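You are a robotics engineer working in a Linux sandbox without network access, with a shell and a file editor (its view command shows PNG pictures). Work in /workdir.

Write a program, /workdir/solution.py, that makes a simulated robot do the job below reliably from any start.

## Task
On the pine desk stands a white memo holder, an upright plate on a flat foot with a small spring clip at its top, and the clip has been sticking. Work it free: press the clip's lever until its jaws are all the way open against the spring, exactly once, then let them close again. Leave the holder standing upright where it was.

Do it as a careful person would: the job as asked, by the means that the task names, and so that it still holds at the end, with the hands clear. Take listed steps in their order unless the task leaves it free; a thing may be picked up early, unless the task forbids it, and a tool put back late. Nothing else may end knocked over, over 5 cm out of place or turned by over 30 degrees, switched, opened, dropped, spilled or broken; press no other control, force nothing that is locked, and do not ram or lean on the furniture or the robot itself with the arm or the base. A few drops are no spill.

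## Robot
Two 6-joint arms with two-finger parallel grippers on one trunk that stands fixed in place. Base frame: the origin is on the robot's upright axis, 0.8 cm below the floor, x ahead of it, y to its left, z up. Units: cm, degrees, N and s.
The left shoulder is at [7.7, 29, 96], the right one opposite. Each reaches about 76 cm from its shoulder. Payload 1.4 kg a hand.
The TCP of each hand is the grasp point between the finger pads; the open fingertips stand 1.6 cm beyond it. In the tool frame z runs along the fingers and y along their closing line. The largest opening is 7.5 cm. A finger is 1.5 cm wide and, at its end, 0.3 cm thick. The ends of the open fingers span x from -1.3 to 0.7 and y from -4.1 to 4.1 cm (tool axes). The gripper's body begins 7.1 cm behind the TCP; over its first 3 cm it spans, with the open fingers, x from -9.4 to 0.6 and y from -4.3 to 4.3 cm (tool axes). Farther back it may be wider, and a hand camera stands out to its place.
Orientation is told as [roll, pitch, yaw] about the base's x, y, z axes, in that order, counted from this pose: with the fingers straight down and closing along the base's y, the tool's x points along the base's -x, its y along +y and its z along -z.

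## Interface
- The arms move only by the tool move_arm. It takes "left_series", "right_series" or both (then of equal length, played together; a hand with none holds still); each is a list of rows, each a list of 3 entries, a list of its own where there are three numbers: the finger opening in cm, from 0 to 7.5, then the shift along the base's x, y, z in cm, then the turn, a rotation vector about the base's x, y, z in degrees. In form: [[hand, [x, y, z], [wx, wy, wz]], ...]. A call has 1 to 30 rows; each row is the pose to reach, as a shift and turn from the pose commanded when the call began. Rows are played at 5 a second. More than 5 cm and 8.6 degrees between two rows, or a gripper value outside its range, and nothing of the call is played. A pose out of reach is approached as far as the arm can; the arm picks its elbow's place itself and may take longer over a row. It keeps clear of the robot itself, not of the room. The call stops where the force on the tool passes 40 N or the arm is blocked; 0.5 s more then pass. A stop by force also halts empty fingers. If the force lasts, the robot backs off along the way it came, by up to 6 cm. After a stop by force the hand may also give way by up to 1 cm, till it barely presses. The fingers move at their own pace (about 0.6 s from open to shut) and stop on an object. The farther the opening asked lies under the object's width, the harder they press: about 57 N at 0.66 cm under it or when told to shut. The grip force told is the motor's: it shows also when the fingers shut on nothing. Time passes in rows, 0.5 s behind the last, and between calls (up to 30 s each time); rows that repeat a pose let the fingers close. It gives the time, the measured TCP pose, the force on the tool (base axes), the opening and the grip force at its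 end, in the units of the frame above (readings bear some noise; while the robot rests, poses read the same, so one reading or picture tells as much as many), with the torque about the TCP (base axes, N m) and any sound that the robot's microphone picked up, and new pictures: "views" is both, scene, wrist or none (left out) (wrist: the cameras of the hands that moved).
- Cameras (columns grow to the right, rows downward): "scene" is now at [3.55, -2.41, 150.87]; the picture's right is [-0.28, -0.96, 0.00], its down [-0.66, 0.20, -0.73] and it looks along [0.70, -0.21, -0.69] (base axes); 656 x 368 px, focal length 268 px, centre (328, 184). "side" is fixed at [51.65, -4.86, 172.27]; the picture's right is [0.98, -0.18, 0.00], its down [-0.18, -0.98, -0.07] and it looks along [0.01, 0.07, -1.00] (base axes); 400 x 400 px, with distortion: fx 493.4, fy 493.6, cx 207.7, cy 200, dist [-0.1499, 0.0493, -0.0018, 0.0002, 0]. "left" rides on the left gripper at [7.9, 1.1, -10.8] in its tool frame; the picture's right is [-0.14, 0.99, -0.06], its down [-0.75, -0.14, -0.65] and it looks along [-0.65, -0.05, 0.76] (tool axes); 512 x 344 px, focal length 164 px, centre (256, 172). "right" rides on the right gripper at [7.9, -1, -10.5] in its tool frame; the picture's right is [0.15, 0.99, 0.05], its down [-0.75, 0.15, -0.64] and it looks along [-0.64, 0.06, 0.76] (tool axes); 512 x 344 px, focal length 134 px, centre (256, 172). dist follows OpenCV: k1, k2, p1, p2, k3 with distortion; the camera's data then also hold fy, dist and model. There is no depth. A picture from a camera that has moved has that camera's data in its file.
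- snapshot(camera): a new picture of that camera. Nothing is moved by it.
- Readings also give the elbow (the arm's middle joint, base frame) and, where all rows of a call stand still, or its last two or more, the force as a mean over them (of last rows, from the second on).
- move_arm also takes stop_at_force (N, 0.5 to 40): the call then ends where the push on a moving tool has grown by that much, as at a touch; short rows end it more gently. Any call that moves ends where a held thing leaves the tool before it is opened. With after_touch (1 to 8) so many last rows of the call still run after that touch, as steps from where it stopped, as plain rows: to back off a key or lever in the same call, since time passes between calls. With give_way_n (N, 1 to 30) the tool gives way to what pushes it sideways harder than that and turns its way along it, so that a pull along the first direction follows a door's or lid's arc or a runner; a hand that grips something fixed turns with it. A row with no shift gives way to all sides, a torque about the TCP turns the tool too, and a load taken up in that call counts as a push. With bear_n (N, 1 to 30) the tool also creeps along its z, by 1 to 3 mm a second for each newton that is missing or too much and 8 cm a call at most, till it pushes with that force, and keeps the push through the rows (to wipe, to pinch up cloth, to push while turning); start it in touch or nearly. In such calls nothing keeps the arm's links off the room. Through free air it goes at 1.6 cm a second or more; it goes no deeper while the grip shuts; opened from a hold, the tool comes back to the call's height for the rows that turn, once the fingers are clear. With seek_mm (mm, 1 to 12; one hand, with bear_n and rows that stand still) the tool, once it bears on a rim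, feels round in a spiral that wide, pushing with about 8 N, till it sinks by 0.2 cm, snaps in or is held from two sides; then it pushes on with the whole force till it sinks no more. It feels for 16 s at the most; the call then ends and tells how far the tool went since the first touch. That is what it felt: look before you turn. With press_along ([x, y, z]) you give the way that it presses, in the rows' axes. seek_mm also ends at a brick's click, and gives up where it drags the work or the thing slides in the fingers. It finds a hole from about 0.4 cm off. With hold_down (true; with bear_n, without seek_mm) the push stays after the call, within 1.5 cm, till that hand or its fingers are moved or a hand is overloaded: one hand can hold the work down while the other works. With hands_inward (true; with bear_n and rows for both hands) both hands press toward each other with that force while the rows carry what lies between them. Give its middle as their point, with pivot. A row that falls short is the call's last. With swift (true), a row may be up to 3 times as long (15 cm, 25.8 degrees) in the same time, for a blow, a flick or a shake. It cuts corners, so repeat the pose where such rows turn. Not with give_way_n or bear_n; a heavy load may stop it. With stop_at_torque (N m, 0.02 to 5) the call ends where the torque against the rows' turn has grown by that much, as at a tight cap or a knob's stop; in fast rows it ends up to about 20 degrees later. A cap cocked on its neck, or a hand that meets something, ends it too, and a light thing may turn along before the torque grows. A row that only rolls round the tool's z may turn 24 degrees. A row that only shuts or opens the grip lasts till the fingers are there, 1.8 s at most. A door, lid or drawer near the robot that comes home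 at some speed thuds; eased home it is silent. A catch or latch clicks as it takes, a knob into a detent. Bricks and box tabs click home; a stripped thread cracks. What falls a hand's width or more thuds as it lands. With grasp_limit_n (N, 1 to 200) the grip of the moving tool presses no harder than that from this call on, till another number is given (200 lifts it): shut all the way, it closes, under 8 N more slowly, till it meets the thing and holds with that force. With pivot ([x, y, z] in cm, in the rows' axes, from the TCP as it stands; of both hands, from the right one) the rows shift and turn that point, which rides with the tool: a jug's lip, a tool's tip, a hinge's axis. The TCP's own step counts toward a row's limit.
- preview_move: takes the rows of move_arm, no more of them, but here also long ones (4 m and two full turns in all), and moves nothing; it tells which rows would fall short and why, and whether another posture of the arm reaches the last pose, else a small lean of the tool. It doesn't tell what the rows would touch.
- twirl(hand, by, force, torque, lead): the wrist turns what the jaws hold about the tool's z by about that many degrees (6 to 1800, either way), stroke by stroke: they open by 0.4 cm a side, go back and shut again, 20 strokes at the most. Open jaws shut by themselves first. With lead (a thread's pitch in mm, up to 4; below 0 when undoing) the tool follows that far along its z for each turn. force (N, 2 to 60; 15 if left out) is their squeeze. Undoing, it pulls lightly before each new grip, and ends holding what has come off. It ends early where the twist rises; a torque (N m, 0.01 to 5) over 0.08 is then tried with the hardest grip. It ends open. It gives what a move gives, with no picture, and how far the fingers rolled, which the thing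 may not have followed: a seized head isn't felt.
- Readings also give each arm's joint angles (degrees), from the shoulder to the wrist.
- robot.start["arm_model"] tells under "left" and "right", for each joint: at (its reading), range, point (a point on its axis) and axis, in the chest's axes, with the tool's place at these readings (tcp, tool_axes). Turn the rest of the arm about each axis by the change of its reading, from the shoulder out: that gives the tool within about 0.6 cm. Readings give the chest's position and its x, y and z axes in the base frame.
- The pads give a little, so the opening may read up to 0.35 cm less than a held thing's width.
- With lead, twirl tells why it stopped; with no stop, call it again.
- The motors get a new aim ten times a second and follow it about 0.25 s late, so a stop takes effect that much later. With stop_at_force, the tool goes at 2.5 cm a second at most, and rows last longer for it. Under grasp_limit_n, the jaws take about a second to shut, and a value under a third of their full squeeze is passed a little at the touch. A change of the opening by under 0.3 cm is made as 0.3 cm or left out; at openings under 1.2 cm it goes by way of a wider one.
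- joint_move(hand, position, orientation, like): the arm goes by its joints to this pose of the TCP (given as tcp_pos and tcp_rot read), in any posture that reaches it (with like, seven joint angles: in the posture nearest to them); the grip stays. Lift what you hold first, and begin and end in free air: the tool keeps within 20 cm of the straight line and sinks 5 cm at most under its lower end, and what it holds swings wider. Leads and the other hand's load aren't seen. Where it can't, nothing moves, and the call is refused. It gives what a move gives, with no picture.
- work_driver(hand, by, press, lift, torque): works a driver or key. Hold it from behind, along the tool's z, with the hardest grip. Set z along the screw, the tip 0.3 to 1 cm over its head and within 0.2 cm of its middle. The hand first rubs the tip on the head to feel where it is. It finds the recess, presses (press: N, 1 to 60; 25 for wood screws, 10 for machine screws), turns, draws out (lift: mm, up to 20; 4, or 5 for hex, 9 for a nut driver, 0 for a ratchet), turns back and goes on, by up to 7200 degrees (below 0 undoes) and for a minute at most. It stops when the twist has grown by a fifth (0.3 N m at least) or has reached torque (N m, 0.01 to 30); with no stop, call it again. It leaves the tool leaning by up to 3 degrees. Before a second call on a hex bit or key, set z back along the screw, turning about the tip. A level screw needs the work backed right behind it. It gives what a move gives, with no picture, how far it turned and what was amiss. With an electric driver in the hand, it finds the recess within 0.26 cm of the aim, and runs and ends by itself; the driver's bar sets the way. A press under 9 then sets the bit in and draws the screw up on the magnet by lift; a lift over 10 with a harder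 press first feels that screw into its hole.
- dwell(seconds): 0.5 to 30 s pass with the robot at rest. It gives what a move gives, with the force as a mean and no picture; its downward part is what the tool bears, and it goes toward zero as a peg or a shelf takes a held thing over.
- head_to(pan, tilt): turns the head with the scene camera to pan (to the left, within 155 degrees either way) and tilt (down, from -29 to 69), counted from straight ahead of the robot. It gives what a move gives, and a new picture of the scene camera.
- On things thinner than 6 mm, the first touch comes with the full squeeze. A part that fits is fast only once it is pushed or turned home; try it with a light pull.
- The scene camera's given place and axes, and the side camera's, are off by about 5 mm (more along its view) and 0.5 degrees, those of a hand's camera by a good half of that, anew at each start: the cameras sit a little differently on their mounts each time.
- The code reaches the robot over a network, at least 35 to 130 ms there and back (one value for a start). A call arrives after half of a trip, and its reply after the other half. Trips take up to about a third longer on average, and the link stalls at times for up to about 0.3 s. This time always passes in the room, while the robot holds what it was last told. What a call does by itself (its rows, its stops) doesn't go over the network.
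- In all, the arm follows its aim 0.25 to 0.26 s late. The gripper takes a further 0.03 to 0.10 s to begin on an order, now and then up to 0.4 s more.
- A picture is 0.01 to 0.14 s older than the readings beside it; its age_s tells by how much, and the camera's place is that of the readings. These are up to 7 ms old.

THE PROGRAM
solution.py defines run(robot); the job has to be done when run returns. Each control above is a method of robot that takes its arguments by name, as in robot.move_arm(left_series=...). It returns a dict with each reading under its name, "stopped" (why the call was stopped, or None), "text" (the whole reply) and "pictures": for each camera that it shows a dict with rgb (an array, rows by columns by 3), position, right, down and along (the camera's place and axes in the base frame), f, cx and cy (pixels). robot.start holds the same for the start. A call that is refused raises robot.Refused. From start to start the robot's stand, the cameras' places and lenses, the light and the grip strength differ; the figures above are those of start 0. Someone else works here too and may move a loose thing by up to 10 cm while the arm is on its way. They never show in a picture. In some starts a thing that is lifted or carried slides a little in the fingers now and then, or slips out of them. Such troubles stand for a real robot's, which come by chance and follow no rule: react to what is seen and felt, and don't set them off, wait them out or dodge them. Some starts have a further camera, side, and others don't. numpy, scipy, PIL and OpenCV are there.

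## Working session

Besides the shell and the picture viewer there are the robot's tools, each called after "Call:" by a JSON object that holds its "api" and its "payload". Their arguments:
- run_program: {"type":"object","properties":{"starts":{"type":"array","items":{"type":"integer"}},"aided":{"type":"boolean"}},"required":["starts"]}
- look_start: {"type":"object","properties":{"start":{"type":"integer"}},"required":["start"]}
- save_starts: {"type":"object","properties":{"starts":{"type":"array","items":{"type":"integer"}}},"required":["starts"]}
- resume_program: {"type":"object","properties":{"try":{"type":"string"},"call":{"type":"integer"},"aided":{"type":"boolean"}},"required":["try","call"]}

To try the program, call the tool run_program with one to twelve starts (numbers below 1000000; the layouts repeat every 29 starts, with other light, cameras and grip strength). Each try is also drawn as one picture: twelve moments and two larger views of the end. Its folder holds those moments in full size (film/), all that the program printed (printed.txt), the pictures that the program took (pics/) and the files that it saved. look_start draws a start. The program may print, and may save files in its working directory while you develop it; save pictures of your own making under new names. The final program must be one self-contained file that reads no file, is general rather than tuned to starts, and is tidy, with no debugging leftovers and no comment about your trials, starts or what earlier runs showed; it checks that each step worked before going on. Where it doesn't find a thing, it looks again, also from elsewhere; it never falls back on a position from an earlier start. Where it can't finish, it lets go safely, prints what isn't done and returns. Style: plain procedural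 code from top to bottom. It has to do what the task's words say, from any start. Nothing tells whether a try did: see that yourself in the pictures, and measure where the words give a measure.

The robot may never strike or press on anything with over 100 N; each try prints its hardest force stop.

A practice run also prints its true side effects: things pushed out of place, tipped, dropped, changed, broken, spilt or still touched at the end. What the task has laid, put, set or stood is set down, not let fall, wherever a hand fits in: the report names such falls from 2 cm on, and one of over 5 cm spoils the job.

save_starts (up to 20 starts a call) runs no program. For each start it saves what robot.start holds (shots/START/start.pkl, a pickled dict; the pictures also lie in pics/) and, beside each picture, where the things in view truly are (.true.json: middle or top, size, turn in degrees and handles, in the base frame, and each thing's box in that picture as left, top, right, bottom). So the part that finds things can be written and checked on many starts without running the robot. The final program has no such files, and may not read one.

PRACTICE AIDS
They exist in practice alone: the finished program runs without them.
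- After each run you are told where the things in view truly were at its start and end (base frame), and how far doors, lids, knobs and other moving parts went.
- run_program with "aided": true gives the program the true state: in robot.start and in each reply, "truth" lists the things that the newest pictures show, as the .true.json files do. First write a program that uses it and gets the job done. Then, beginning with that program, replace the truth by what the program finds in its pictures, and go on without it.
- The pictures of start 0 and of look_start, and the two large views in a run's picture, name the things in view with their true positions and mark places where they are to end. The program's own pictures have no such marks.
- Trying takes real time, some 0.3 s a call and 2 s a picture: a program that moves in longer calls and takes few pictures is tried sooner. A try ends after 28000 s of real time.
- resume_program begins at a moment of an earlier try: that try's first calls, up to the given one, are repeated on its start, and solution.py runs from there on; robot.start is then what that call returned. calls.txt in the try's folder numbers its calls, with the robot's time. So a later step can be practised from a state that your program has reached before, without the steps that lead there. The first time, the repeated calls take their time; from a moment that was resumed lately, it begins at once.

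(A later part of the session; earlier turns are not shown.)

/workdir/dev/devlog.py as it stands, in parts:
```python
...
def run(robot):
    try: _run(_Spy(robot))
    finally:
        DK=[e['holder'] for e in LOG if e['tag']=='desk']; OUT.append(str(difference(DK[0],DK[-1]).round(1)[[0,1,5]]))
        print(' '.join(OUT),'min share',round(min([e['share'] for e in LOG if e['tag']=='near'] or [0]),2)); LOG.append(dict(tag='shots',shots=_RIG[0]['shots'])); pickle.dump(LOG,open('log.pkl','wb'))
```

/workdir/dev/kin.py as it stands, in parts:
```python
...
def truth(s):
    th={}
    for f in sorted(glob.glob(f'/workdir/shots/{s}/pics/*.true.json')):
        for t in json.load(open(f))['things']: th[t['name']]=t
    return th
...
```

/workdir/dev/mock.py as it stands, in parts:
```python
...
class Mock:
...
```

```bash
cd /workdir/dev && sed -n 280,480p master.py
```

```text
    pitch, inset, drop = grip
    along = SIDE[hand] * holder["axes"][:, 0]
    _, behind, rising = (holder["axes"] @ turn([1, 0, 0], -LEAN)).T
    corner = on_holder(holder, PIVOT) + holder["scale"] * (0.76 * behind + (inset - HALF_WIDTH) * along) - drop * rising
    rot = axes_from(along * np.cos(np.radians(pitch)) - rising * np.sin(np.radians(pitch)), SIDE[hand] * behind)
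    return corner - rot @ GRIPPING_CORNER, turn(UP, skew) @ rot


def press_line(holder):
    return holder["axes"] @ turn([1, 0, 0], -PRESS_DIP)[:, 1]


def press_pose(holder, hand, slant, advance):
    """The pose of the tool, slanted away from the other hand, with its fingertip this far beyond the shut lever."""
    upright = holder["axes"][:, 2]
    rot = axes_from(turn(upright, -SIDE[hand] * slant) @ press_line(holder), SIDE[hand] * upright)
    return on_holder(holder, PRESS_POINT) + advance * press_line(holder) - rot @ PRESSING_CORNER, rot


# -------------------------------------------------------------------------------------------------------------- seeing

def project(picture, points):
    local = (points - picture["position"]) @ np.array([picture["right"], picture["down"], picture["along"]]).T
    return picture["f"] * local[..., :2] / np.maximum(local[..., 2:], 0.1) + [picture["cx"], picture["cy"]]


def on_desk(picture, pixel):
    """The point of the desk's top that a pixel shows."""
    across = (pixel - np.array([picture["cx"], picture["cy"]])) / picture["f"]
    ray = picture["along"] + across @ np.array([picture["right"], picture["down"]])
    return picture["position"] + ray * (DESK_HEIGHT - picture["position"][2]) / ray[2]


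def sample(image, pixels):
    flat = pixels.reshape(-1, pixels.shape[-2], 2).astype(np.float32)
    values = cv2.remap(image, flat[..., 0], flat[..., 1], cv2.INTER_LINEAR, borderMode=cv2.BORDER_CONSTANT)
    return values.reshape(pixels.shape[:-1] + image.shape[2:])


def edge_strength(view, pixels, normals):
    step = np.linalg.norm(sample(view["colour"], pixels - normals) - sample(view["colour"], pixels + normals), axis=-1)
    return step / (step + 0.2)


def prepare(picture, hidden=()):
    """A view: the picture with maps of its balanced colours, of how white it is, and of where no hand hides it."""
    view = dict(picture, position=np.array(picture["position"], float))
    rgb = cv2.GaussianBlur(picture["rgb"].astype(np.float32), (0, 0), 0.6) + 4
    light = rgb.mean(axis=2)
    neutral = (light > np.percentile(light, 55)) & (np.ptp(rgb, axis=2) < 0.3 * light)
    rgb = rgb / np.median(rgb[neutral] if neutral.sum() > 100 else rgb.reshape(-1, 3), axis=0)
    light = rgb.mean(axis=2)
    tint = np.ptp(rgb, axis=2) / light
    view["colour"] = np.log(rgb + 0.1)
    view["white"] = np.clip((0.42 - tint) / 0.2, 0, 1) * np.clip((light - 0.3) / 0.2, 0, 1)
    view["pale"] = np.clip((0.7 - tint) / 0.56, 0, 1) * np.clip((light - 0.25) / 0.2, 0, 1)
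    free = np.pad(np.ones(np.array(light.shape) - 4, np.uint8), 2)
    for points in hidden:
        cv2.fillConvexPoly(free, cv2.convexHull(np.round(project(view, points)).astype(np.int32)), 0)
    view["free"] = cv2.erode(free, np.ones((5, 5))).astype(np.float32)
    return view


def in_line_with(part, eye, points):
    """For each point, whether its line of sight passes through the part."""
    middle, axes, half = part
    origin, rays = (eye - middle) @ axes, (points - eye) @ axes + 1e-9
    near, far = (-half - origin) / rays, (half - origin) / rays
    return np.minimum(near, far).max(axis=1) < np.maximum(near, far).min(axis=1)


def outline(view, holder, parts, covers, spacing):
    """Points on the visible rim of the parts: in the holder's frame, in the picture, and their outward normals."""
    eye, found = from_holder(holder, view["position"]), []
    for part in parts:
        middle, axes, half = part
        origin, rim = (eye - middle) @ axes, []
        for a, b, c, s, t in BOX_EDGES:
            if (s * origin[b] > half[b]) != (t * origin[c] > half[c]):
                count = max(1, round(2 * half[a] / spacing))
                edge = np.zeros((count, 3, 3))  # each point, its neighbour on the edge, and the part's middle
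                edge[:, :2, a] = ((np.arange(count) + 0.5) / count * 2 - 1)[:, None] * half[a] + [0, 0.05]
                edge[:, :2, b], edge[:, :2, c] = s * half[b], t * half[c]
                rim.append(edge)
        rim = middle + np.concatenate(rim) @ axes.T
        for other in parts + covers:
            if other is not part:
                rim = rim[~in_line_with(other, eye, rim[:, 0])]
        found.append(rim)
    rim = np.concatenate(found)
    pixels = project(view, on_holder(holder, rim))
    normals = (pixels[:, 1] - pixels[:, 0])[:, ::-1] * [1, -1]
    lengths = np.linalg.norm(normals, axis=1) + 1e-9
    normals *= (np.sign(((pixels[:, 0] - pixels[:, 2]) * normals).sum(axis=1)) / lengths)[:, None]
    keep = lengths > 0.25 * np.median(lengths)
    return rim[keep, 0], pixels[keep, 0], normals[keep]


def rim_maps(view):
    """For each outward direction, how much each pixel looks like the rim of a white thing."""
    pixels = np.dstack(np.meshgrid(*map(np.arange, view["white"].shape[::-1])))
    angles = np.arange(DIRECTIONS) * 2 * np.pi / DIRECTIONS
    normals = 1.1 * np.column_stack([np.cos(angles), np.sin(angles)])
    strengths, maps = [edge_strength(view, pixels, normal) for normal in normals], []
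    for i, normal in enumerate(normals):
        rim = (strengths[i] - 0.5 * strengths[i - DIRECTIONS // 4]) * sample(view["white"], pixels - normal)
        maps.append(cv2.GaussianBlur(0.25 + view["free"] * (rim - 0.25), (0, 0), 0.8))
    return maps


def search(view, rims, guesses, radius):
    """Slides the outline of each guess over the picture; gives the holder at the place where it matches best."""
    margin, size = radius + 60, 2 * radius + 1
    rims = [np.pad(rim, margin, constant_values=0.2) for rim in rims]
    best_score, best = -np.inf, None
    for guess in guesses:
        _, pixels, normals = outline(view, guess, white_parts(), [lever_part()], 0.8)
        corners = np.clip(np.round(pixels).astype(int) + margin - radius, 0, np.array(rims[0].shape[::-1]) - size)
        kinds = np.round(np.arctan2(normals[:, 1], normals[:, 0]) * DIRECTIONS / (2 * np.pi)).astype(int) % DIRECTIONS
        scores = sum(rims[kind][y:y + size, x:x + size] for kind, (x, y) in zip(kinds, corners)) / len(kinds)
        if scores.max() > best_score:
            down, right = np.array(np.unravel_index(scores.argmax(), scores.shape)) - radius
            pixel_size = (on_holder(guess, MIDDLE) - view["position"]) @ view["along"] / view["f"]
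            best_score = scores.max()
            best = shifted(guess, pixel_size * (right * np.array(view["right"]) + down * np.array(view["down"])))
    return best


def find_edges(view, pixels, normals, span):
    """How far along its normal each rim point's edge lies, and how clear that edge is."""
    offsets = np.arange(-span - 1, span + 1.01, 0.25)
    line = pixels[:, None] + offsets[:, None] * normals[:, None]
    colour = sum(sample(view["colour"], line + side * normals[:, None, ::-1] * [1, -1]) for side in (-1, 0, 1)) / 3
    steps = np.linalg.norm(colour[:, 6:] - colour[:, :-6], axis=2)
    middle = steps[:, 1:-1]
    peaks = (middle >= steps[:, :-2]) & (middle > steps[:, 2:])
    merit = peaks * middle / (middle + 0.1) * (sample(view["free"], line[:, 4:-4]) > 0.5)
    merit *= sample(view["white"], line[:, 4:-4] - 1.5 * normals[:, None])
    best = (merit * np.exp(-0.5 * (offsets[4:-4] / span) ** 2)).argmax(axis=1)
    rows = np.arange(len(pixels))
    before, at, after = steps[rows, best], steps[rows, best + 1], steps[rows, best + 2]
    fine = np.clip((after - before) / (2 * (2 * at - before - after) + 1e-6), -0.5, 0.5)
    return offsets[4:-4][best] + 0.25 * fine, merit[rows, best]


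def refine(view, holder, expected, spreads):
    """Fits the outline to the picture's edges, within the spreads of what is expected; gives the share that fits."""
    change = difference(expected, holder)
    for span in (4, 4, 3, 3, 2, 2, 1.5, 1.5, 1.5):
        points, pixels, normals = outline(view, varied(expected, change), white_parts(), [lever_part()], 0.4)
        offsets, merit = find_edges(view, pixels, normals, span)
        nudged = np.array([on_holder(varied(expected, change + 0.01 * nudge), points) for nudge in np.diag(spreads)])
        slopes = ((project(view, nudged) - pixels) * normals).sum(axis=2).T / 0.01
        step = np.zeros(6)
        for _ in range(3):
            weights = merit ** 2 / (1 + ((offsets - slopes @ step) / (0.35 * span)) ** 2) ** 2
            step = np.linalg.solve(slopes.T @ (weights[:, None] * slopes) + np.eye(6),
                                   slopes.T @ (weights * offsets) - change / spreads)
        change = change + step * spreads
    visible = sample(view["free"], pixels) > 0.5
    fitting = (np.abs(offsets) < 0.8) & (merit > 0.3)
    return fitting[visible].sum() / max(visible.sum(), 30), varied(expected, change)


def silhouette(view, holder, corner, size):
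    """The holder's white shape in a square of the picture, and the zone that takes in a margin around it."""
    image = np.zeros((4 * size, 4 * size), np.uint8)
    for middle, axes, half in white_parts():
        pixels = 4 * (project(view, on_holder(holder, middle + (BOX_CORNERS * half) @ axes.T)) - corner) + 1.5
        cv2.fillConvexPoly(image, cv2.convexHull(np.round(16 * pixels).astype(np.int32)), 255, shift=4)
    shape = cv2.resize(image, (size, size), interpolation=cv2.INTER_AREA).astype(np.float32) / 255
    return cv2.GaussianBlur(shape, (0, 0), 0.9), cv2.dilate(shape, np.ones((9, 9), np.uint8))


def square_around(view, holder, size):
    """The corner of a square of the picture around the holder, and how pale its pixels are."""
    left, top = np.clip(np.round(project(view, on_holder(holder, MIDDLE))).astype(int), 0, view["pale"].shape[::-1])
    return np.array([left, top]) - size // 2, np.pad(view["pale"], size // 2)[top:top + size, left:left + size]


def mismatch(numbers, view, corner, pale):
    """How badly a holder of this place, yaw and scale explains a square of the picture."""
    x, y, yaw, scale = numbers
    shape, zone = silhouette(view, standing([x, y], yaw, scale), corner, len(pale))
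    return (zone * (pale - shape) ** 2).sum() / max((shape ** 2).sum(), 1.0) + 2 * (scale - 1) ** 2


def find_on_desk(picture):
    """Looks for the holder's white shape all over the desk; gives how well it matches (up to 1) and the holder."""
    view, size, radius = prepare(picture), 80, 20
    candidates, fits = [], []
    for x, y, yaw in itertools.product(range(48, 89, 10), range(-30, 31, 10), range(-130, 51, 10)):
        holder = standing([x, y], yaw, 1.0)
        corner, pale = square_around(view, holder, size + 2 * radius)
        shape, zone = silhouette(view, holder, corner + radius, size)
        misfit = cv2.matchTemplate(pale, shape, cv2.TM_SQDIFF, mask=zone) / max((shape ** 2).sum(), 1.0)
        foot = on_desk(view, project(view, holder["foot"]) + cv2.minMaxLoc(misfit)[2] - radius)
        candidates.append((misfit.min() + (shape.sum() < 20), foot[0], foot[1], yaw))
    for _, x, y, yaw in sorted(candidates)[:8]:
        simplex = [x, y, yaw, 1.0] + np.vstack([np.zeros(4), np.diag([0.7, 0.7, 6, 0.04])])
        fits.append(minimize(mismatch, simplex[0], (view, *square_around(view, standing([x, y], yaw, 1.0), size)),
```

```bash
cd /workdir/dev && sed -n 480,665p master.py
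```

```text
        fits.append(minimize(mismatch, simplex[0], (view, *square_around(view, standing([x, y], yaw, 1.0), size)),
                             method="Nelder-Mead", options={"initial_simplex": simplex, "xatol": 0.05, "fatol": 1e-3}))
    best = min(fits, key=lambda fit: fit.fun)
    rough = standing(best.x[:2], *best.x[2:])
    _, fine = refine(view, rough, rough, np.array([4, 4, 4, 0.3, 0.3, 5]))
    foot = on_desk(view, project(view, fine["foot"]))
    stretch = np.linalg.norm(foot - view["position"]) / np.linalg.norm(fine["foot"] - view["position"])
    return 1 - best.fun, standing(foot, yaw_of(fine), stretch * fine["scale"] / GLARE)


def find_near(view, expected, shift, twist):
    """Fits the holder in a hand's view, given how far off (cm, degrees) it may be; gives the share that fits too."""
    sight = on_holder(expected, MIDDLE) - view["position"]
    along, across, rims = unit(sight), unit(np.cross(sight, UP)), rim_maps(view)
    spreads = np.array([shift, shift, shift, 0.6 * twist, 0.6 * twist, twist])
    steps = grid(np.linspace(-1.5, 1.5, 7), np.linspace(-1.2, 1.2, 7), np.linspace(-1.4, 1.4, 5))
    best_share, best = refine(view, expected, expected, spreads)
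    for wide, nod in itertools.product((1.0, 1.7), (0.0, -0.9, 0.9)):
        if best_share > (0.94 if wide == 1 or shift > 1 else 0.75):
            break
        changes = [np.r_[shift * deeper * along, twist * (roll * along + nod * across + yaw * UP)]
                   for deeper, roll, yaw in steps]
        radius = int(3 + 2.5 * wide * shift * view["f"] / np.linalg.norm(sight))
        holder = search(view, rims, [varied(expected, wide * change) for change in changes], radius)
        for _ in range(2):
            share, holder = refine(view, holder, expected, wide * spreads)
        if share > best_share + 0.03 * wide ** 2:
            best_share, best = share, holder
    return best_share, best


def finger_offset(shots):
    """How far the dark fingers show from where the camera's data put them, in the tool's axes."""
    z = np.arange(-5.6, 1.0, 0.2)
    thickness = np.interp(z, [-5.8, -3.1, -1.9, -0.6, 1.0], [1.85, 0.95, 0.57, 0.4, 0.2])
    best = np.zeros(3)
    for span in (1.0, 0.15):
        offsets = best + grid(*[np.linspace(-span, span, 21)] * 3)
        scores = -0.1 * (offsets ** 2).sum(axis=1)
        for picture, (position, rot), opening in shots:
            rims = np.array([np.vstack([np.column_stack([0.85 - 0.12 * z, side * (opening / 2 + thickness + margin), z])
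                                        for side in (-1, 1)]) for margin in (-0.12, 0.12)])
            pixels = project(picture, position + (rims[:, None] + offsets[:, None]) @ rot.T)
            inner, outer = sample(np.log(picture["rgb"].astype(np.float32).mean(axis=2) + 10), pixels)
            scores += np.tanh((outer - inner) / 0.5).clip(-0.2).mean(axis=1)
        best = offsets[np.argmax(scores)]
    return best


def grip_error(view, holder, hand, grip):
    """By how much the holding finger, a dark wedge on the plate, differs from the grip that it should have."""
    middle, axes, half = white_parts()[1]
    spots = middle + grid(np.arange(-4.05, 4.1, 0.15), [-half[1]], np.arange(-1.0, 6.8, 0.15)) @ axes.T
    spots = on_holder(holder, spots[~in_line_with(lever_part(), from_holder(holder, view["position"]), spots)])
    light = np.exp(sample(view["colour"], project(view, spots)).mean(axis=1))
    dark = (0.64 - light / np.median(light)) * sample(view["free"], project(view, spots))
    errors, covered = grid([0.0], np.linspace(-2, 2, 41), np.linspace(-2, 2, 41)), []
    for error in errors:
        position, rot = grip_pose(holder, hand, grip + error)
        x, _, z = ((spots - position) @ rot - GRIPPING_CORNER).T
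        covered.append(dark[(z < 0) & (x > np.tan(np.radians(FINGER_FLARE)) * z) & (x < 1.25 - 0.12 * z)].sum())
    return errors[np.argmax(covered)]


def jaw_angle(view, holder):
    """The opening of the jaws at which the lever's outline lies best on the picture's edges."""
    angles, clearness = range(-4, 31), []
    for angle in angles:
        _, pixels, normals = outline(view, holder, [lever_part(angle)], [], 0.15)
        pixels = pixels + grid((-0.5, 0, 0.5), (-0.5, 0, 0.5))[:, None]
        free = sample(view["free"], pixels)
        clearness.append(((edge_strength(view, pixels, normals) * free).sum(axis=1) / (free.sum(axis=1) + 1)).max())
    return angles[np.argmax(clearness)]


def snapshot(rig, camera):
    return rig["robot"].snapshot(camera=camera)["pictures"][camera]


def study_fingers(rig, hand):
    """Learns from pictures of the fingers, shut and open, how far the hand's camera is off its given place."""
    for opening in (0.0, 7.5):
        set_opening(rig, hand, opening)
        rig["finger shots"][hand].append((snapshot(rig, hand), tool_pose(rig, hand), opening))
    rig["finger offset"][hand] = finger_offset(rig["finger shots"][hand][-4:])


def see(rig, hand, expected, shift=0.6, twist=2.0):
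    """The holder as this hand's camera shows it, in the frame of this arm's readings."""
    picture = snapshot(rig, hand)
    position = picture["position"] - tool_pose(rig, hand)[1] @ rig["finger offset"][hand]
    rig["view"] = prepare(dict(picture, position=position), hand_shapes(rig, hand))
    share, holder = find_near(rig["view"], expected, shift, twist)
    if share < (0.5 if rig["held"] else 0.65):
        raise RuntimeError(f"the {hand} hand does not see the holder where it should be")
    return holder


def survey(rig):
    """Takes both hands out of the way and finds the holder with the head's camera, looking around if need be."""
    move(rig, {hand: [READY] for hand in SIDE}, step=3.8)
    match, holder = find_on_desk(snapshot(rig, "scene"))
    for pan, tilt in ((0, 48), (-20, 45), (20, 45), (0, 33)):
        if match > 0.86:
            break
        picture = rig["robot"].head_to(pan=pan, tilt=tilt)["pictures"]["scene"]
        match, holder = max((match, holder), find_on_desk(picture), key=lambda found: found[0])
    if match < 0.75:
        raise RuntimeError("no upright holder is in sight")
    return holder


# ------------------------------------------------------------------------------------------------------------ planning

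def choose_grip(rig, holder, hands):
    """The hand, the grip and the least skew against the plate with which its edge can be reached."""
    for skew, grip, hand in itertools.product(range(0, 41, 2), GRIPS, hands):
        if inverse(rig, hand, *grip_pose(holder, hand, grip + rig["grip trim"], SIDE[hand] * skew)) is not None:
            return hand, grip, SIDE[hand] * skew
    raise RuntimeError("the holder's edge is out of reach")


def look_pose(rig, holder, hand):
    """Joint angles that hold the hand's camera above and beside the holder, clear of its top."""
    for distance, pitch in ((11, 50), (14, 46), (17, 42), (21, 38), (26, 34)):
        for aside in (25, 10, 40, -15, 55):
            toward = turn(UP, SIDE[hand] * aside) @ holder["axes"][:, 0] * SIDE[hand]
            rot = axes_from(heading(toward, pitch), np.cross(UP, toward))
            angles = inverse(rig, hand, holder["foot"] + 21 * UP - distance * heading(toward), rot)
            if angles is not None:
                return angles
    raise RuntimeError("no hand can look at the holder")


def standoff(rig, holder, hand, grip, skew, back, up):
    """Joint angles for the open hand, drawn back from its grip, raised, and pitched so that it sees the foot."""
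    for extra, pitch in itertools.product(range(0, 31, 3), (25, 18)):
        position, rot = grip_pose(holder, hand, [pitch, *grip[1:]], skew + SIDE[hand] * extra)
        angles = inverse(rig, hand, position - back * heading(rot[:, 2]) + up * UP, rot)
        if angles is not None:
            return angles
    raise RuntimeError("the holder's edge is out of reach")


def wrist_gap(rig, holder, angles):
    """The distance between the aims of the holding and the pressing wrist while the hands push against each other."""
    wrists = []
    for force, hand in zip((-20.0, 20.0), angles):
        lead = yield_under(rig, hand, angles[hand], on_holder(holder, PRESS_POINT), force * press_line(holder))
        position, rot = forward(rig, hand, angles[hand] + lead)[:2]
        wrists.append(position + rot @ WRIST)
    return np.linalg.norm(wrists[0] - wrists[1])


def work_place(rig, grip):
    """The holder, turned and pulled as little as gives the pressing hand reach and room, and that hand's slant."""
    hand, other = rig["holding"], OTHER[rig["holding"]]
    least_cost, best = np.inf, None
    for pull, degrees in itertools.product((0, 2, 4, 6), sorted(range(-90, 91, 5), key=abs)):
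        cost = abs(degrees) + pull * (pull + 4)
        if cost >= least_cost:
            continue
        place = shifted(turned(rig["home"], degrees), [-pull, 0, 0])
        holding = inverse(rig, hand, *grip_pose(turned(place, -4 * SIDE[hand]), hand, grip))
        if holding is None:
            continue
        holding = inverse(rig, hand, *grip_pose(place, hand, grip), holding, tolerance=np.inf)
        for slant in (30, 25, 20):
            pressing = inverse(rig, other, *press_pose(shifted(place, REACH_RESERVE), other, slant, 1.0))
            if pressing is not None:
                pressing = inverse(rig, other, *press_pose(place, other, slant, 1.0), pressing, tolerance=np.inf)
                cost += 30 * max(0, WRIST_ROOM - wrist_gap(rig, place, {hand: holding, other: pressing}))
                if cost < least_cost:
                    least_cost, best = cost, (place, slant)
                break
    if best is None:
        raise RuntimeError("the lever is out of reach")
    return best


# ------------------------------------------------------------------------------------------------------------- holding

def approach(rig, holder):
    """Chooses the hand that will hold the plate, and brings it up to the plate's edge, looking as it goes."""
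    rig["grip trim"] = np.zeros(3)
    hand = rig["holding"] = choose_grip(rig, holder, [rig["holding"]] if rig["home"] else SIDE)[0]
```

```bash
cd /workdir/dev && sed -i "s/_RIG\[0\]\['shots'\]/_RIG[0]['finger shots']/" devlog.py && cat master.py devlog.py > ../solution.py && time python mock.py 5 41 24 54
```

```text
Not done: the jaws were not seen shut again
[off [-0. -0. -0.]] [plan left 25.0 0 [ -2. -70.] 30] [finger [-0.  0.  0.] 30] [grip 2.5 3.4 0.92] 1:-0.0/4.7/0.0/x0.0 3:-0.0/14.4/0.1 5:-0.0/23.6/0.1 7:-0.0/31.4/0.1 10:-0.0/41.1/0.2 13:-0.0/43.2/0.3 16:-0.0/45.0/0.4 19:-0.0/46.2/0.5/x0.5 [shut 30] [miss [-0.1  0.1 -0.2 -0.1]] [0. 0. 0.] min share 0.9
ok 5 83 calls 517 rows
Not done: the jaws were not seen all the way open
[off [0. 0. 0.]] [plan left 5.0 14 [ 0. 20.] 30] [finger [-0.  0. -0.] 30] [grip 1.7 1.2 0.75] 1:-0.0/4.7/0.0/x0.2 3:-0.0/14.7/0.0 5:-0.0/23.9/0.0 7:-0.0/31.9/0.1 10:-0.0/42.1/0.1 13:-0.0/44.1/0.2 16:-0.0/45.7/0.3 [shut -4] [miss [-0.1  0.  -0.2 12.1]] [0. 0. 0.] min share 0.9
ok 41 78 calls 428 rows
Not done: the jaws were not seen all the way open
[off [0. 0. 0.]] [plan left 5.0 22 [-2. 15.] 30] [finger [ 0. -0.  0.] 30] [grip 1.7 1.2 0.75] 1:-0.0/4.0/-0.0/x0.2 3:-0.0/13.1/-0.1 5:-0.0/22.7/-0.2 7:-0.0/32.0/-0.3 10:-0.0/45.3/-0.5 13:-0.0/49.9/-0.5 [shut -4] [miss [-0.3  0.1 -0.3 18.3]] [0. 0. 0.] min share 0.9
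ok 24 74 calls 399 rows
Trouble: a pose of the right hand is out of reach
Trouble: a pose of the right hand is out of reach
Trouble: a pose of the right hand is out of reach
Trouble: a pose of the right hand is out of reach
Trouble: a pose of the right hand is out of reach
Not done: the lever was not pressed; the jaws were not seen all the way open; the jaws were not seen shut again
[off [-0. -0. -0.]] [plan left 25.0 0 [ -2. -20.] 30] [miss [-0.1  0.1 -0.3  0. ]] [off [-0. -0. -0.]] [plan left 25.0 0 [ -2. -20.] 30] [miss [-0.1  0.1 -0.3  0. ]] [off [-0. -0. -0.]] [plan left 25.0 0 [ -2. -20.] 30] [miss [-0.1  0.1 -0.3  0. ]] [off [-0. -0. -0.]] [plan left 25.0 0 [ -2. -20.] 30] [miss [-0.1  0.1 -0.3  0. ]] [off [-0. -0. -0.]] [plan left 25.0 0 [ -2. -20.] 30] [miss [-0.1  0.1 -0.3  0. ]] [0. 0. 0.] min share 0.9
ok 54 177 calls 729 rows
real	0m40.636s
user	0m39.718s
sys	0m1.370s
```

```bash
cd /workdir/dev && cat mock.py && ls /workdir/runs
```

```text
import sys,runpy,copy,os
import kin
exec(open('/workdir/dev/core.py').read())
class Mock:
    class Refused(Exception): pass
    def __init__(s,n,G):
        s.start=kin.load(n); s.th=kin.truth(n); s.start['truth']=list(s.th.values()); s.rig=make_rig(s); s.q=dict(s.rig['aim']); s.g={'left':7.5,'right':7.5}; s.n=0; s.rows=0; s.G=G
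    def reply(s,cams=()):
        r={k:v for k,v in s.start.items() if k not in('pictures','arm_model')}; r['pictures']={c:s.start['pictures'][c] for c in cams}; s.n+=1
        for h in SIDE:
            p,R=forward(s.rig,h,s.q[h])[:2]; r[h+'_tcp_pos']=p.round(2).tolist(); r[h+'_tcp_rot']=Rotation.from_matrix(R@TOOL_DOWN).as_euler('xyz',degrees=True).tolist()
            r[h+'_joint angles']=np.insert(s.q[h],2,0).tolist(); r[h+'_grip_width']=max(s.g[h],.31); r[h+'_mean force']=[0,0,0]
        return r
    def move_arm(s,left_series=None,right_series=None,**kw):
        for h,rows in (('left',left_series),('right',right_series)):
            if rows is None: continue
            assert 1<=len(rows)<=30; s.rows+=len(rows); p0,R0=forward(s.rig,h,s.q[h])[:2]; pp,RR=p0,R0
            for g,d,w in rows:
                p=p0+d; R=Rotation.from_rotvec(w,degrees=True).as_matrix()@R0
                assert np.linalg.norm(p-pp)<5 and np.linalg.norm(turn_between(RR,R))<8.6,'row too long'
                s.q[h]=inverse(s.rig,h,p,R,s.q[h],99)
                pp,RR=p,R; s.g[h]=g
        return s.reply()
    def snapshot(s,camera): return s.reply([camera])
    def dwell(s,seconds): return s.reply()
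    def preview_move(s,**kw): return s.reply()
    def head_to(s,pan,tilt): return s.reply(['scene'])
if __name__=='__main__':
    os.chdir('/tmp')
    for n in map(int,sys.argv[1:]):
        G={}; exec(open('/workdir/solution.py').read(),G); m=Mock(n,G)
        G['_near' if '_near' in G else 'find_near']=lambda v,e,s,t:(0.9,e)
        G['finger_offset']=(lambda f:lambda a:0*f(a))(G['finger_offset'])
        G['grip_error']=(lambda f:lambda *a:0*f(*a))(G['grip_error']); G['JOINT_FRICTION']=G['JOINT_FRICTION']*0; G['run'](m); print('ok',n,m.n,'calls',m.rows,'rows')
003_start5
005_start17
005_start51
006_start51
007_start51
008_start0
009_start0
009_start5
010_start0
010_start5
011_start0
011_start5
012_start5
013_start5
014_start5
015_start5
016_start5
017_start17
017_start27
017_start30
017_start32
017_start33
017_start41
017_start43
017_start53
018_start0
018_start17
018_start41
018_start5
019_start0
019_start17
020_start0
020_start27
020_start30
020_start43
020_start5
021_start26
021_start27
021_start30
021_start5
021_start54
022_start12
022_start14
022_start23
022_start24
022_start4
022_start8
023_start12
023_start23
023_start4
023_start5
023_start8
024_start60
024_start64
024_start65
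024_start67
024_start68
024_start69
024_start71
024_start73
024_start74
```

```bash
cd /workdir/dev && cat > /tmp/dbg.py <<'E'
import sys,os,traceback
sys.path.insert(0,'/workdir/dev')
import mock
os.chdir('/tmp')
for n in map(int,sys.argv[1:]):
    G={}; exec(open('/workdir/solution.py').read(),G); m=mock.Mock(n,G)
    G['_near' if '_near' in G else 'find_near']=lambda v,e,s,t:(0.9,e)
    G['finger_offset']=lambda a:mock.np.zeros(3)
    G['grip_error']=lambda *a:mock.np.zeros(3); G['JOINT_FRICTION']=G['JOINT_FRICTION']*0
    r0=G['reach']
    def reach(rig,hand,p,R,guess=None):
        try: return r0(rig,hand,p,R,guess)
        except RuntimeError:
            print([ (f.name,f.lineno) for f in traceback.extract_stack()[-3:]]); print(hand,p.round(1),R.round(2)); 
            for g in (G['measured'](rig,hand),None):
                q=G['inverse'](rig,hand,p,R,g,99); print(q.round(1),G['forward'](rig,hand,q)[0].round(1))
            print(rig['model'][hand]['range'])
            raise SystemExit
    G['reach']=reach
    G['run'](m)
E
python /tmp/dbg.py 54; cat ../runs/021_start54/printed.txt; sed -n 1,5p kin.py; python - <<'E'
import sys; sys.path.insert(0,'/workdir/dev')
import kin
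for n in range(29):
    t=kin.truth(n); h=t['memo holder']; print(n,{k:h[k] for k in h if k in('middle','turn')})
E
```

```text
[('hold_and_press', 940), ('bring_finger', 820), ('reach', 14)]
right [ 60.  -18.2  97.4] [[ 0.95 -0.05  0.3 ]
 [-0.3  -0.17  0.94]
 [-0.   -0.98 -0.17]]
[  -3.2   35.3   99.5   -9.3   17.4 -115. ] [ 59.9 -18.3  96.7]
[  -3.2   35.3   99.5   -9.3   17.4 -115. ] [ 59.9 -18.3  96.7]
[[-148.0, 173.0], [-88.0, 118.0], [0.0, 0.0], [2.0, 175.0], [-88.0, 88.0], [2.0, 178.0], [-118.0, 118.0]]
[off [0. 0. 0.]] [plan left 25.0 0 [ -2. -20.] 30] [0. 0. 0.] min share 0.9
Done.
[plan left 25.0 -35 4 30 19.2] [finger [-0.2  0.2  0.6] 30] 1:0.5/1.3/0.1 3:4.0/5.2/0.3 5:10.5/16.1/0.1 7:16.7/22.8/0.2 10:23.5/32.2/-0.1 <thud> 13:25.0/32.2/-0.1 16:25.0/32.2/-0.2 19:25.0/32.1/-0.1 [shut 0.121 0.194] [miss [ 1.1 -0.1 -0.3 -3. ]] [end [ 0.3  0.3 -1.6]] min share 0.74
from base import *
import json,glob
def truth(s):
    th={}
    for f in sorted(glob.glob(f'/workdir/shots/{s}/pics/*.true.json')):
0 {}Traceback (most recent call last):
  File "<stdin>", line 4, in <module>
KeyError: 'memo holder'
```

```bash
cd /workdir/dev && cat plan.py | head -120; grep -n "def bring_finger" -A28 main.py; nproc
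```

```text
READING_ERROR = np.array([3.5, 0.0, -3.0])
WRIST_ROOM = 20.0


def yaw_of(holder):
    return np.degrees(np.arctan2(holder["axes"][1, 0], holder["axes"][0, 0]))


def skewed_grip_pose(holder, hand, grip, skew):
    return grip_pose(turned(holder, skew, grip_pose(holder, hand, grip)[0]), hand, grip)


def wrist_gap(rig, holder, angles, force):
    """The distance between the wrists' aims while the hands push against each other with this force."""
    wrists = []
    for sign, (hand, q) in zip((-1, 1), angles.items()):
        push = sign * force * press_line(holder)
        p, r = forward(rig, hand, q + yield_under(rig, hand, q, on_holder(holder, PRESS_POINT), push))[:2]
        wrists.append(p + r @ WRIST)
    return np.linalg.norm(wrists[0] - wrists[1])


def work_place(rig, holder, hand, grip):
    """The held holder, turned and pulled as little as leaves the other hand reach and room to press the lever."""
    options, other = [], OTHER[hand]
    for pull in (0, 2, 4, 6):
        for degrees in range(-90, 91, 5):
            place = turned(holder, degrees, shift=np.array([-pull, 0, 0]))
            holding = inverse(rig, hand, *grip_pose(turned(place, -4 * SIDE[hand]), hand, grip))
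            if holding is None:
                continue
            holding = inverse(rig, hand, *grip_pose(place, hand, grip), holding, tolerance=np.inf)
            for slant in (30, 25, 20):
                pressing = inverse(rig, other, *press_pose(turned(place, 0, shift=READING_ERROR), other, slant, 1.0))
                if pressing is not None:
                    pressing = inverse(rig, other, *press_pose(place, other, slant, 1.0), pressing, tolerance=np.inf)
                    gap = wrist_gap(rig, place, {hand: holding, other: pressing}, 20.0)
                    options.append((abs(degrees) + pull * (pull + 4) + 30 * max(0, WRIST_ROOM - gap), place, slant, (degrees, pull, slant, round(gap, 1))))
                    break
        if any(option[0] < (pull + 2) * (pull + 6) for option in options):
            break
    if not options:
        raise Failed("the lever is out of reach")
    return min(options, key=lambda option: option[0])[1:]


def choose_grip(rig, holder, hands):
    """The hand, the grip and the least skew against the plate with which its edge can be reached."""
    for skew in range(0, 41, 2):
        for grip, hand in itertools.product(GRIPS, hands):
            pose = skewed_grip_pose(holder, hand, grip + rig["grip trim"], SIDE[hand] * skew)
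            if inverse(rig, hand, *pose) is not None:
                return hand, grip, SIDE[hand] * skew
    raise Failed("the holder's edge is out of reach")


def look_pose(rig, holder, hand):
    """Joint angles that hold the hand's camera above and beside the holder, clear of its top."""
    for distance, pitch in ((11, 50), (14, 46), (17, 42), (21, 38), (26, 34)):
        for aside in (25, 10, 40, -15, 55):
            toward = turn(UP, SIDE[hand] * aside) @ holder["axes"][:, 0] * SIDE[hand]
            rot = axes_from(heading(toward, pitch), np.cross(UP, toward))
            angles = inverse(rig, hand, holder["foot"] + 21 * UP - distance * heading(toward, 0), rot)
            if angles is not None:
                return angles
    raise Failed("no hand can look at the holder")


def standoff(rig, holder, hand, grip, skew, back, up):
    """Joint angles for the open hand, drawn back from its grip, raised, and pitched so that it sees the foot."""
    for extra, pitch in itertools.product(range(0, 31, 3), (25, 18)):
        position, rot = skewed_grip_pose(holder, hand, [pitch, *grip[1:]], skew + SIDE[hand] * extra)
        angles = inverse(rig, hand, position - back * heading(rot[:, 2], 0) + up * UP, rot)
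        if angles is not None:
            return angles
    raise Failed("the holder's edge is out of reach")
171:def bring_finger(rig, hand, slant):
172-    """Brings the shut fingers of the free hand in front of the lever."""
173-    moved = difference(rig["home"], held_holder(rig))
174-    holder = varied(rig["home from afar"], moved * [1, 1, 0, 0, 0, 1])
175-    position, rot = press_pose(holder, hand, slant, -7)
176-    high = reach(rig, hand, position + 5 * UP - 3 * rot[:, 2], rot)
177-    rig["way back"] = [{hand: READY}, {hand: high}]
178-    study_fingers(rig, hand)
179-    move(rig, {hand: [high]})
180-    study_fingers(rig, hand)
181-    set_grip(rig, hand, 0.0)
182-    move(rig, {hand: [reach(rig, hand, position + UP, rot)]})
183-    rig["way back"].append({hand: rig["aim"][hand]})
184-    holder = see(rig, hand, holder, 2.2, 5)
185-    while slant > 5 and inverse(rig, hand, *press_pose(holder, hand, slant, 1.2), measured(rig, hand)) is None:
186-        slant -= 2
187-    TRACE(rig, "finger", rig["finger offset"][hand].round(1), slant)
188-    go_to(rig, hand, pressing_angles(rig, hand, holder, slant, -3.0), tolerance=0.6)
189-    return see(rig, hand, holder), slant
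190-
191-
192-def mend_hold(rig, hand, holder, grip):
193-    """Sees with the free hand that the holding finger is well on the plate and clear of the jaw; else grips anew."""
194-    for _ in range(4):
195-        error = grip_error(rig["view"], holder, rig["holding"], grip)
196-        pitch, inset, drop = grip + error
197-        room = HALF_WIDTH - JAW_HALF_WIDTH - inset + max(0, drop - JAW_DROP) / np.tan(np.radians(pitch + 38))
198-        TRACE(rig, "grip", round(inset, 1), round(drop, 1), round(room, 2))
199-        if inset > 1.1 and room > 0.4:
2
```

```bash
cd /workdir/dev && cat kin.py | head -30; time (for s in $(ls ../shots | sort -n); do echo $s; done | xargs -P 4 -I{} sh -c 'OMP_NUM_THREADS=1 python mock.py {} > /tmp/mock_{}.txt 2>&1'); for s in $(ls ../shots | sort -n); do echo "$s $(grep -c Trouble /tmp/mock_$s.txt) $(grep -o '\[plan[^]]*\][^]]*\]' /tmp/mock_$s.txt | head -1) $(grep -o '\[finger[^]]*\][^]]*\]' /tmp/mock_$s.txt | head -1| sed 's/.*\] //') $(grep -o '\[miss[^]]*\]' /tmp/mock_$s.txt | head -1) $(grep Trouble /tmp/mock_$s.txt | head -1) $(tail -1 /tmp/mock_$s.txt)"; done
```

```text
from base import *
import json,glob
def truth(s):
    th={}
    for f in sorted(glob.glob(f'/workdir/shots/{s}/pics/*.true.json')):
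        for t in json.load(open(f))['things']: th[t['name']]=t
    return th
def load(s): return pickle.load(open(f'/workdir/shots/{s}/start.pkl','rb'))
J=[0,1,3,4,5,6]
def fk0(m,q,chest=np.array([0,0,96.])):
    R=np.eye(3); t=np.zeros(3); pts=[]
    for k,j in enumerate(J):
        a=np.array(m['axis'][j]); p=np.array(m['point'][j]); pts.append(R@p+t+chest)
        Q=rv(a,q[k]-m['at'][j]); t=R@(p-Q@p)+t; R=R@Q
    return R@np.array(m['tcp'])+t+chest, R@np.array(m['tool_axes']).T, pts
def layouts():
    out={}
    for s in range(29):
        th=truth(s if s not in (22,25) else s+29); j=th['memo holder jaw']
        out[s]=(np.array(j['pivot']),-unit(j['axis']))
    return out
if __name__=='__main__':
    st=load(5); m=st['arm_model']['right']
    for r in pickle.load(open('/workdir/runs/003_start5/log.pkl','rb'))[:3]:
        q=np.array(r['right_joint angles'])[J]; p,R,_=fk(m,q); print(p.round(2),rpy_of(R).round(1),r['right_tcp_pos'],r['right_tcp_rot'])
    for q3 in (2,5,10,15,20,30,40):
        q=[0,60,q3,0,90,0]; p,R,pts=fk(m,q); print(q3,np.linalg.norm(pts[3]-pts[1]),np.linalg.norm(pts[2]-pts[1]),np.linalg.norm(pts[3]-pts[2]))
    print([x.round(2) for x in pts],p,R.round(3))
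0 0 [plan left 25.0 0 [0. 0.] 30] 30] [miss [-0.1  0.1 -0.2  0. ]  ok 0 87 calls 518 rows
1 0 [plan left 25.0 0 [  0. -65.] 30] 30] [miss [-0.1  0.1 -0.2 -0. ]  ok 1 98 calls 592 rows
2 0 [plan left 25.0 0 [0. 0.] 30] 30] [miss [-0.1  0.  -0.2  0.1]  ok 2 95 calls 494 rows
3 0 [plan left 15.0 0 [0. 5.] 30] 30] [miss [-0.   0.  -0.2  0.1]  ok 3 71 calls 338 rows
4 0 [plan left 25.0 0 [  0. -70.] 30] 30] [miss [-0.1  0.  -0.2 -0.1]  ok 4 83 calls 502 rows
5 0 [plan left 25.0 0 [ -2. -70.] 30] 30] [miss [-0.1  0.1 -0.2 -0.1]  ok 5 83 calls 517 rows
6 0 [plan left 25.0 0 [0. 0.] 30] 30] [miss [-0.1  0.  -0.2  0.1]  ok 6 81 calls 424 rows
7 0 [plan left 25.0 0 [  0. -10.] 30] 30] [miss [-0.1  0.1 -0.2  0. ]  ok 7 74 calls 398 rows
8 0 [plan left 25.0 0 [  0. -30.] 25] 25] [miss [-0.1  0.  -0.2  0. ]  ok 8 84 calls 477 rows
9 0 [plan left 10.0 0 [0. 5.] 30] 30] [miss [-0.1  0.  -0.2  0.1]  ok 9 78 calls 411 rows
10 0 [plan left 25.0 0 [ -2. -10.] 30] 30] [miss [-0.1  0.1 -0.3  0. ]  ok 10 95 calls 528 rows
11 0 [plan left 25.0 0 [  0. -40.] 30] 30] [miss [-0.1  0.1 -0.2 -0. ]  ok 11 71 calls 388 rows
12 0 [plan left 5.0 20 [ 0. 20.] 30] 30] [miss [-0.1  0.  -0.2 16. ]  ok 12 74 calls 395 rows
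13 0 [plan left 25.0 0 [0. 0.] 30] 30] [miss [-0.1  0.  -0.2  0. ]  ok 13 78 calls 417 rows
14 0 [plan left 5.0 4 [-2.  5.] 30] 30] [miss [-0.1  0.  -0.3  4. ]  ok 14 87 calls 536 rows
15 0 [plan left 15.0 0 [0. 5.] 30] 30] [miss [-0.1  0.1 -0.6  0.2]  ok 15 69 calls 325 rows
16 0 [plan left 10.0 0 [0. 5.] 30] 30] [miss [-0.1  0.  -0.3  0. ]  ok 16 87 calls 544 rows
17 0 [plan right 20.0 0 [ 0. -5.] 30] 30] [miss [-0.1 -0.  -0.2 -0.1]  ok 17 74 calls 363 rows
18 0 [plan left 25.0 0 [0. 5.] 30] 30] [miss [-0.2  0.1 -0.5  0.2]  ok 18 72 calls 356 rows
19 0 [plan left 25.0 0 [ -2. -45.] 30] 30] [miss [-0.1  0.  -0.3 -0. ]  ok 19 81 calls 478 rows
20 0 [plan left 10.0 0 [0. 5.] 30] 30] [miss [-0.1  0.  -0.3  0. ]  ok 20 81 calls 476 rows
21 0 [plan left 10.0 0 [0. 5.] 30] 30] [miss [-0.1  0.  -0.2  0.1]  ok 21 87 calls 526 rows
22 5 [plan left 25.0 0 [  0. -45.] 30]  [miss [-0.1  0.1 -0.2 -0. ] Trouble: a pose of the right hand is out of reach ok 22 177 calls 817 rows
23 0 [plan left 25.0 0 [ -2. -60.] 25] 25] [miss [-0.1  0.  -0.2 -0. ]  ok 23 84 calls 503 rows
24 0 [plan left 5.0 22 [-2. 15.] 30] 30] [miss [-0.3  0.1 -0.3 18.3]  ok 24 74 calls 399 rows
25 0 [plan left 25.0 0 [ -4. -35.] 30] 30] [miss [-0.1  0.1 -0.3 -0. ]  ok 25 81 calls 493 rows
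26 0 [plan left 20.0 0 [ -6. -35.] 30] 30] [miss [-0.1  0.1 -0.3  0. ]  ok 26 87 calls 553 rows
27 0 [plan left 20.0 0 [ -2. -70.] 30] 30] [miss [-0.1  0.1 -0.3 -0. ]  ok 27 89 calls 581 rows
28 0 [plan left 20.0 0 [0. 5.] 30] 30] [miss [-0.1  0.  -0.2  0.1]  ok 28 87 calls 525 rows
29 0 [plan left 25.0 0 [0. 0.] 30] 30] [miss [-0.1  0.1 -0.2  0. ]  ok 29 87 calls 515 rows
30 0 [plan left 10.0 0 [0. 5.] 30] 30] [miss [-0.1  0.  -0.2  0.1]  ok 30 79 calls 346 rows
31 0 [plan left 25.0 0 [0. 0.] 30] 30] [miss [-0.1  0.  -0.2  0.1]  ok 31 81 calls 431 rows
32 0 [plan left 10.0 2 [0. 5.] 30] 30] [miss [-0.   0.1 -0.2  2.3]  ok 32 71 calls 344 rows
33 0 [plan left 25.0 0 [  0. -75.] 30] 30] [miss [-0.1  0.  -0.2 -0.1]  ok 33 89 calls 552 rows
41 0 [plan left 5.0 14 [ 0. 20.] 30] 30] [miss [-0.1  0.  -0.2 12.1]  ok 41 78 calls 428 rows
43 0 [plan left 5.0 10 [-2.  5.] 30] 30] [miss [-0.1  0.  -0.3  8. ]  ok 43 87 calls 543 rows
51 0 [plan left 25.0 0 [  0. -55.] 30] 30] [miss [-0.1  0.1 -0.2 -0. ]  ok 51 90 calls 598 rows
53 0 [plan left 5.0 16 [ 0. 20.] 30] 30] [miss [-0.   0.  -0.2 12.2]  ok 53 81 calls 466 rows
54 5 [plan left 25.0 0 [ -2. -20.] 30]  [miss [-0.1  0.1 -0.3  0. ] Trouble: a pose of the right hand is out of reach ok 54 177 calls 729 rows
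1000 0 [plan left 5.0 6 [-2.  5.] 30] 30] [miss [-0.1  0.  -0.3  6. ]  ok 1000 87 calls 538 rows
1001 0 [plan left 15.0 2 [ 0. 10.] 30] 30] [miss [-0.1  0.1 -0.5  2.2]  ok 1001 69 calls 331 rows
5002 0 [plan left 5.0 6 [-2.  5.] 30] 30] [miss [-0.1  0.  -0.3  6. ]  ok 5002 92 calls 509 rows
77777 0 [plan left 20.0 0 [0. 5.] 30] 30] [miss [-0.1  0.  -0.2  0.1]  ok 77777 98 calls 561 rows
123456 0 [plan left 10.0 2 [ 0. 10.] 30] 30] [miss [-0.   0.  -0.2  2.2]  ok 123456 74 calls 379 rows
200001 0 [plan right 20.0 0 [ 0. -5.] 30] 30] [miss [-0.1 -0.  -0.2 -0.1]  ok 200001 74 calls 363 rows
500000 0 [plan left 25.0 0 [  0. -45.] 30] 30] [miss [-0.1  0.1 -0.2 -0. ]  ok 500000 74 calls 422 rows
654321 0 [plan left 25.0 0 [  0. -65.] 20] 20] [miss [-0.1  0.  -0.2 -0. ]  ok 654321 90 calls 559 rows
888888 0 [plan left 10.0 0 [0. 5.] 30] 30] [miss [-0.1  0.  -0.2  0.1]  ok 888888 82 calls 379 rows
999999 0 [plan left 5.0 0 [0. 5.] 30] 30] [miss [-0.1  0.  -0.2  0.1]  ok 999999 87 calls 529 rows
real	3m38.805s
user	6m50.641s
sys	0m14.643s
```

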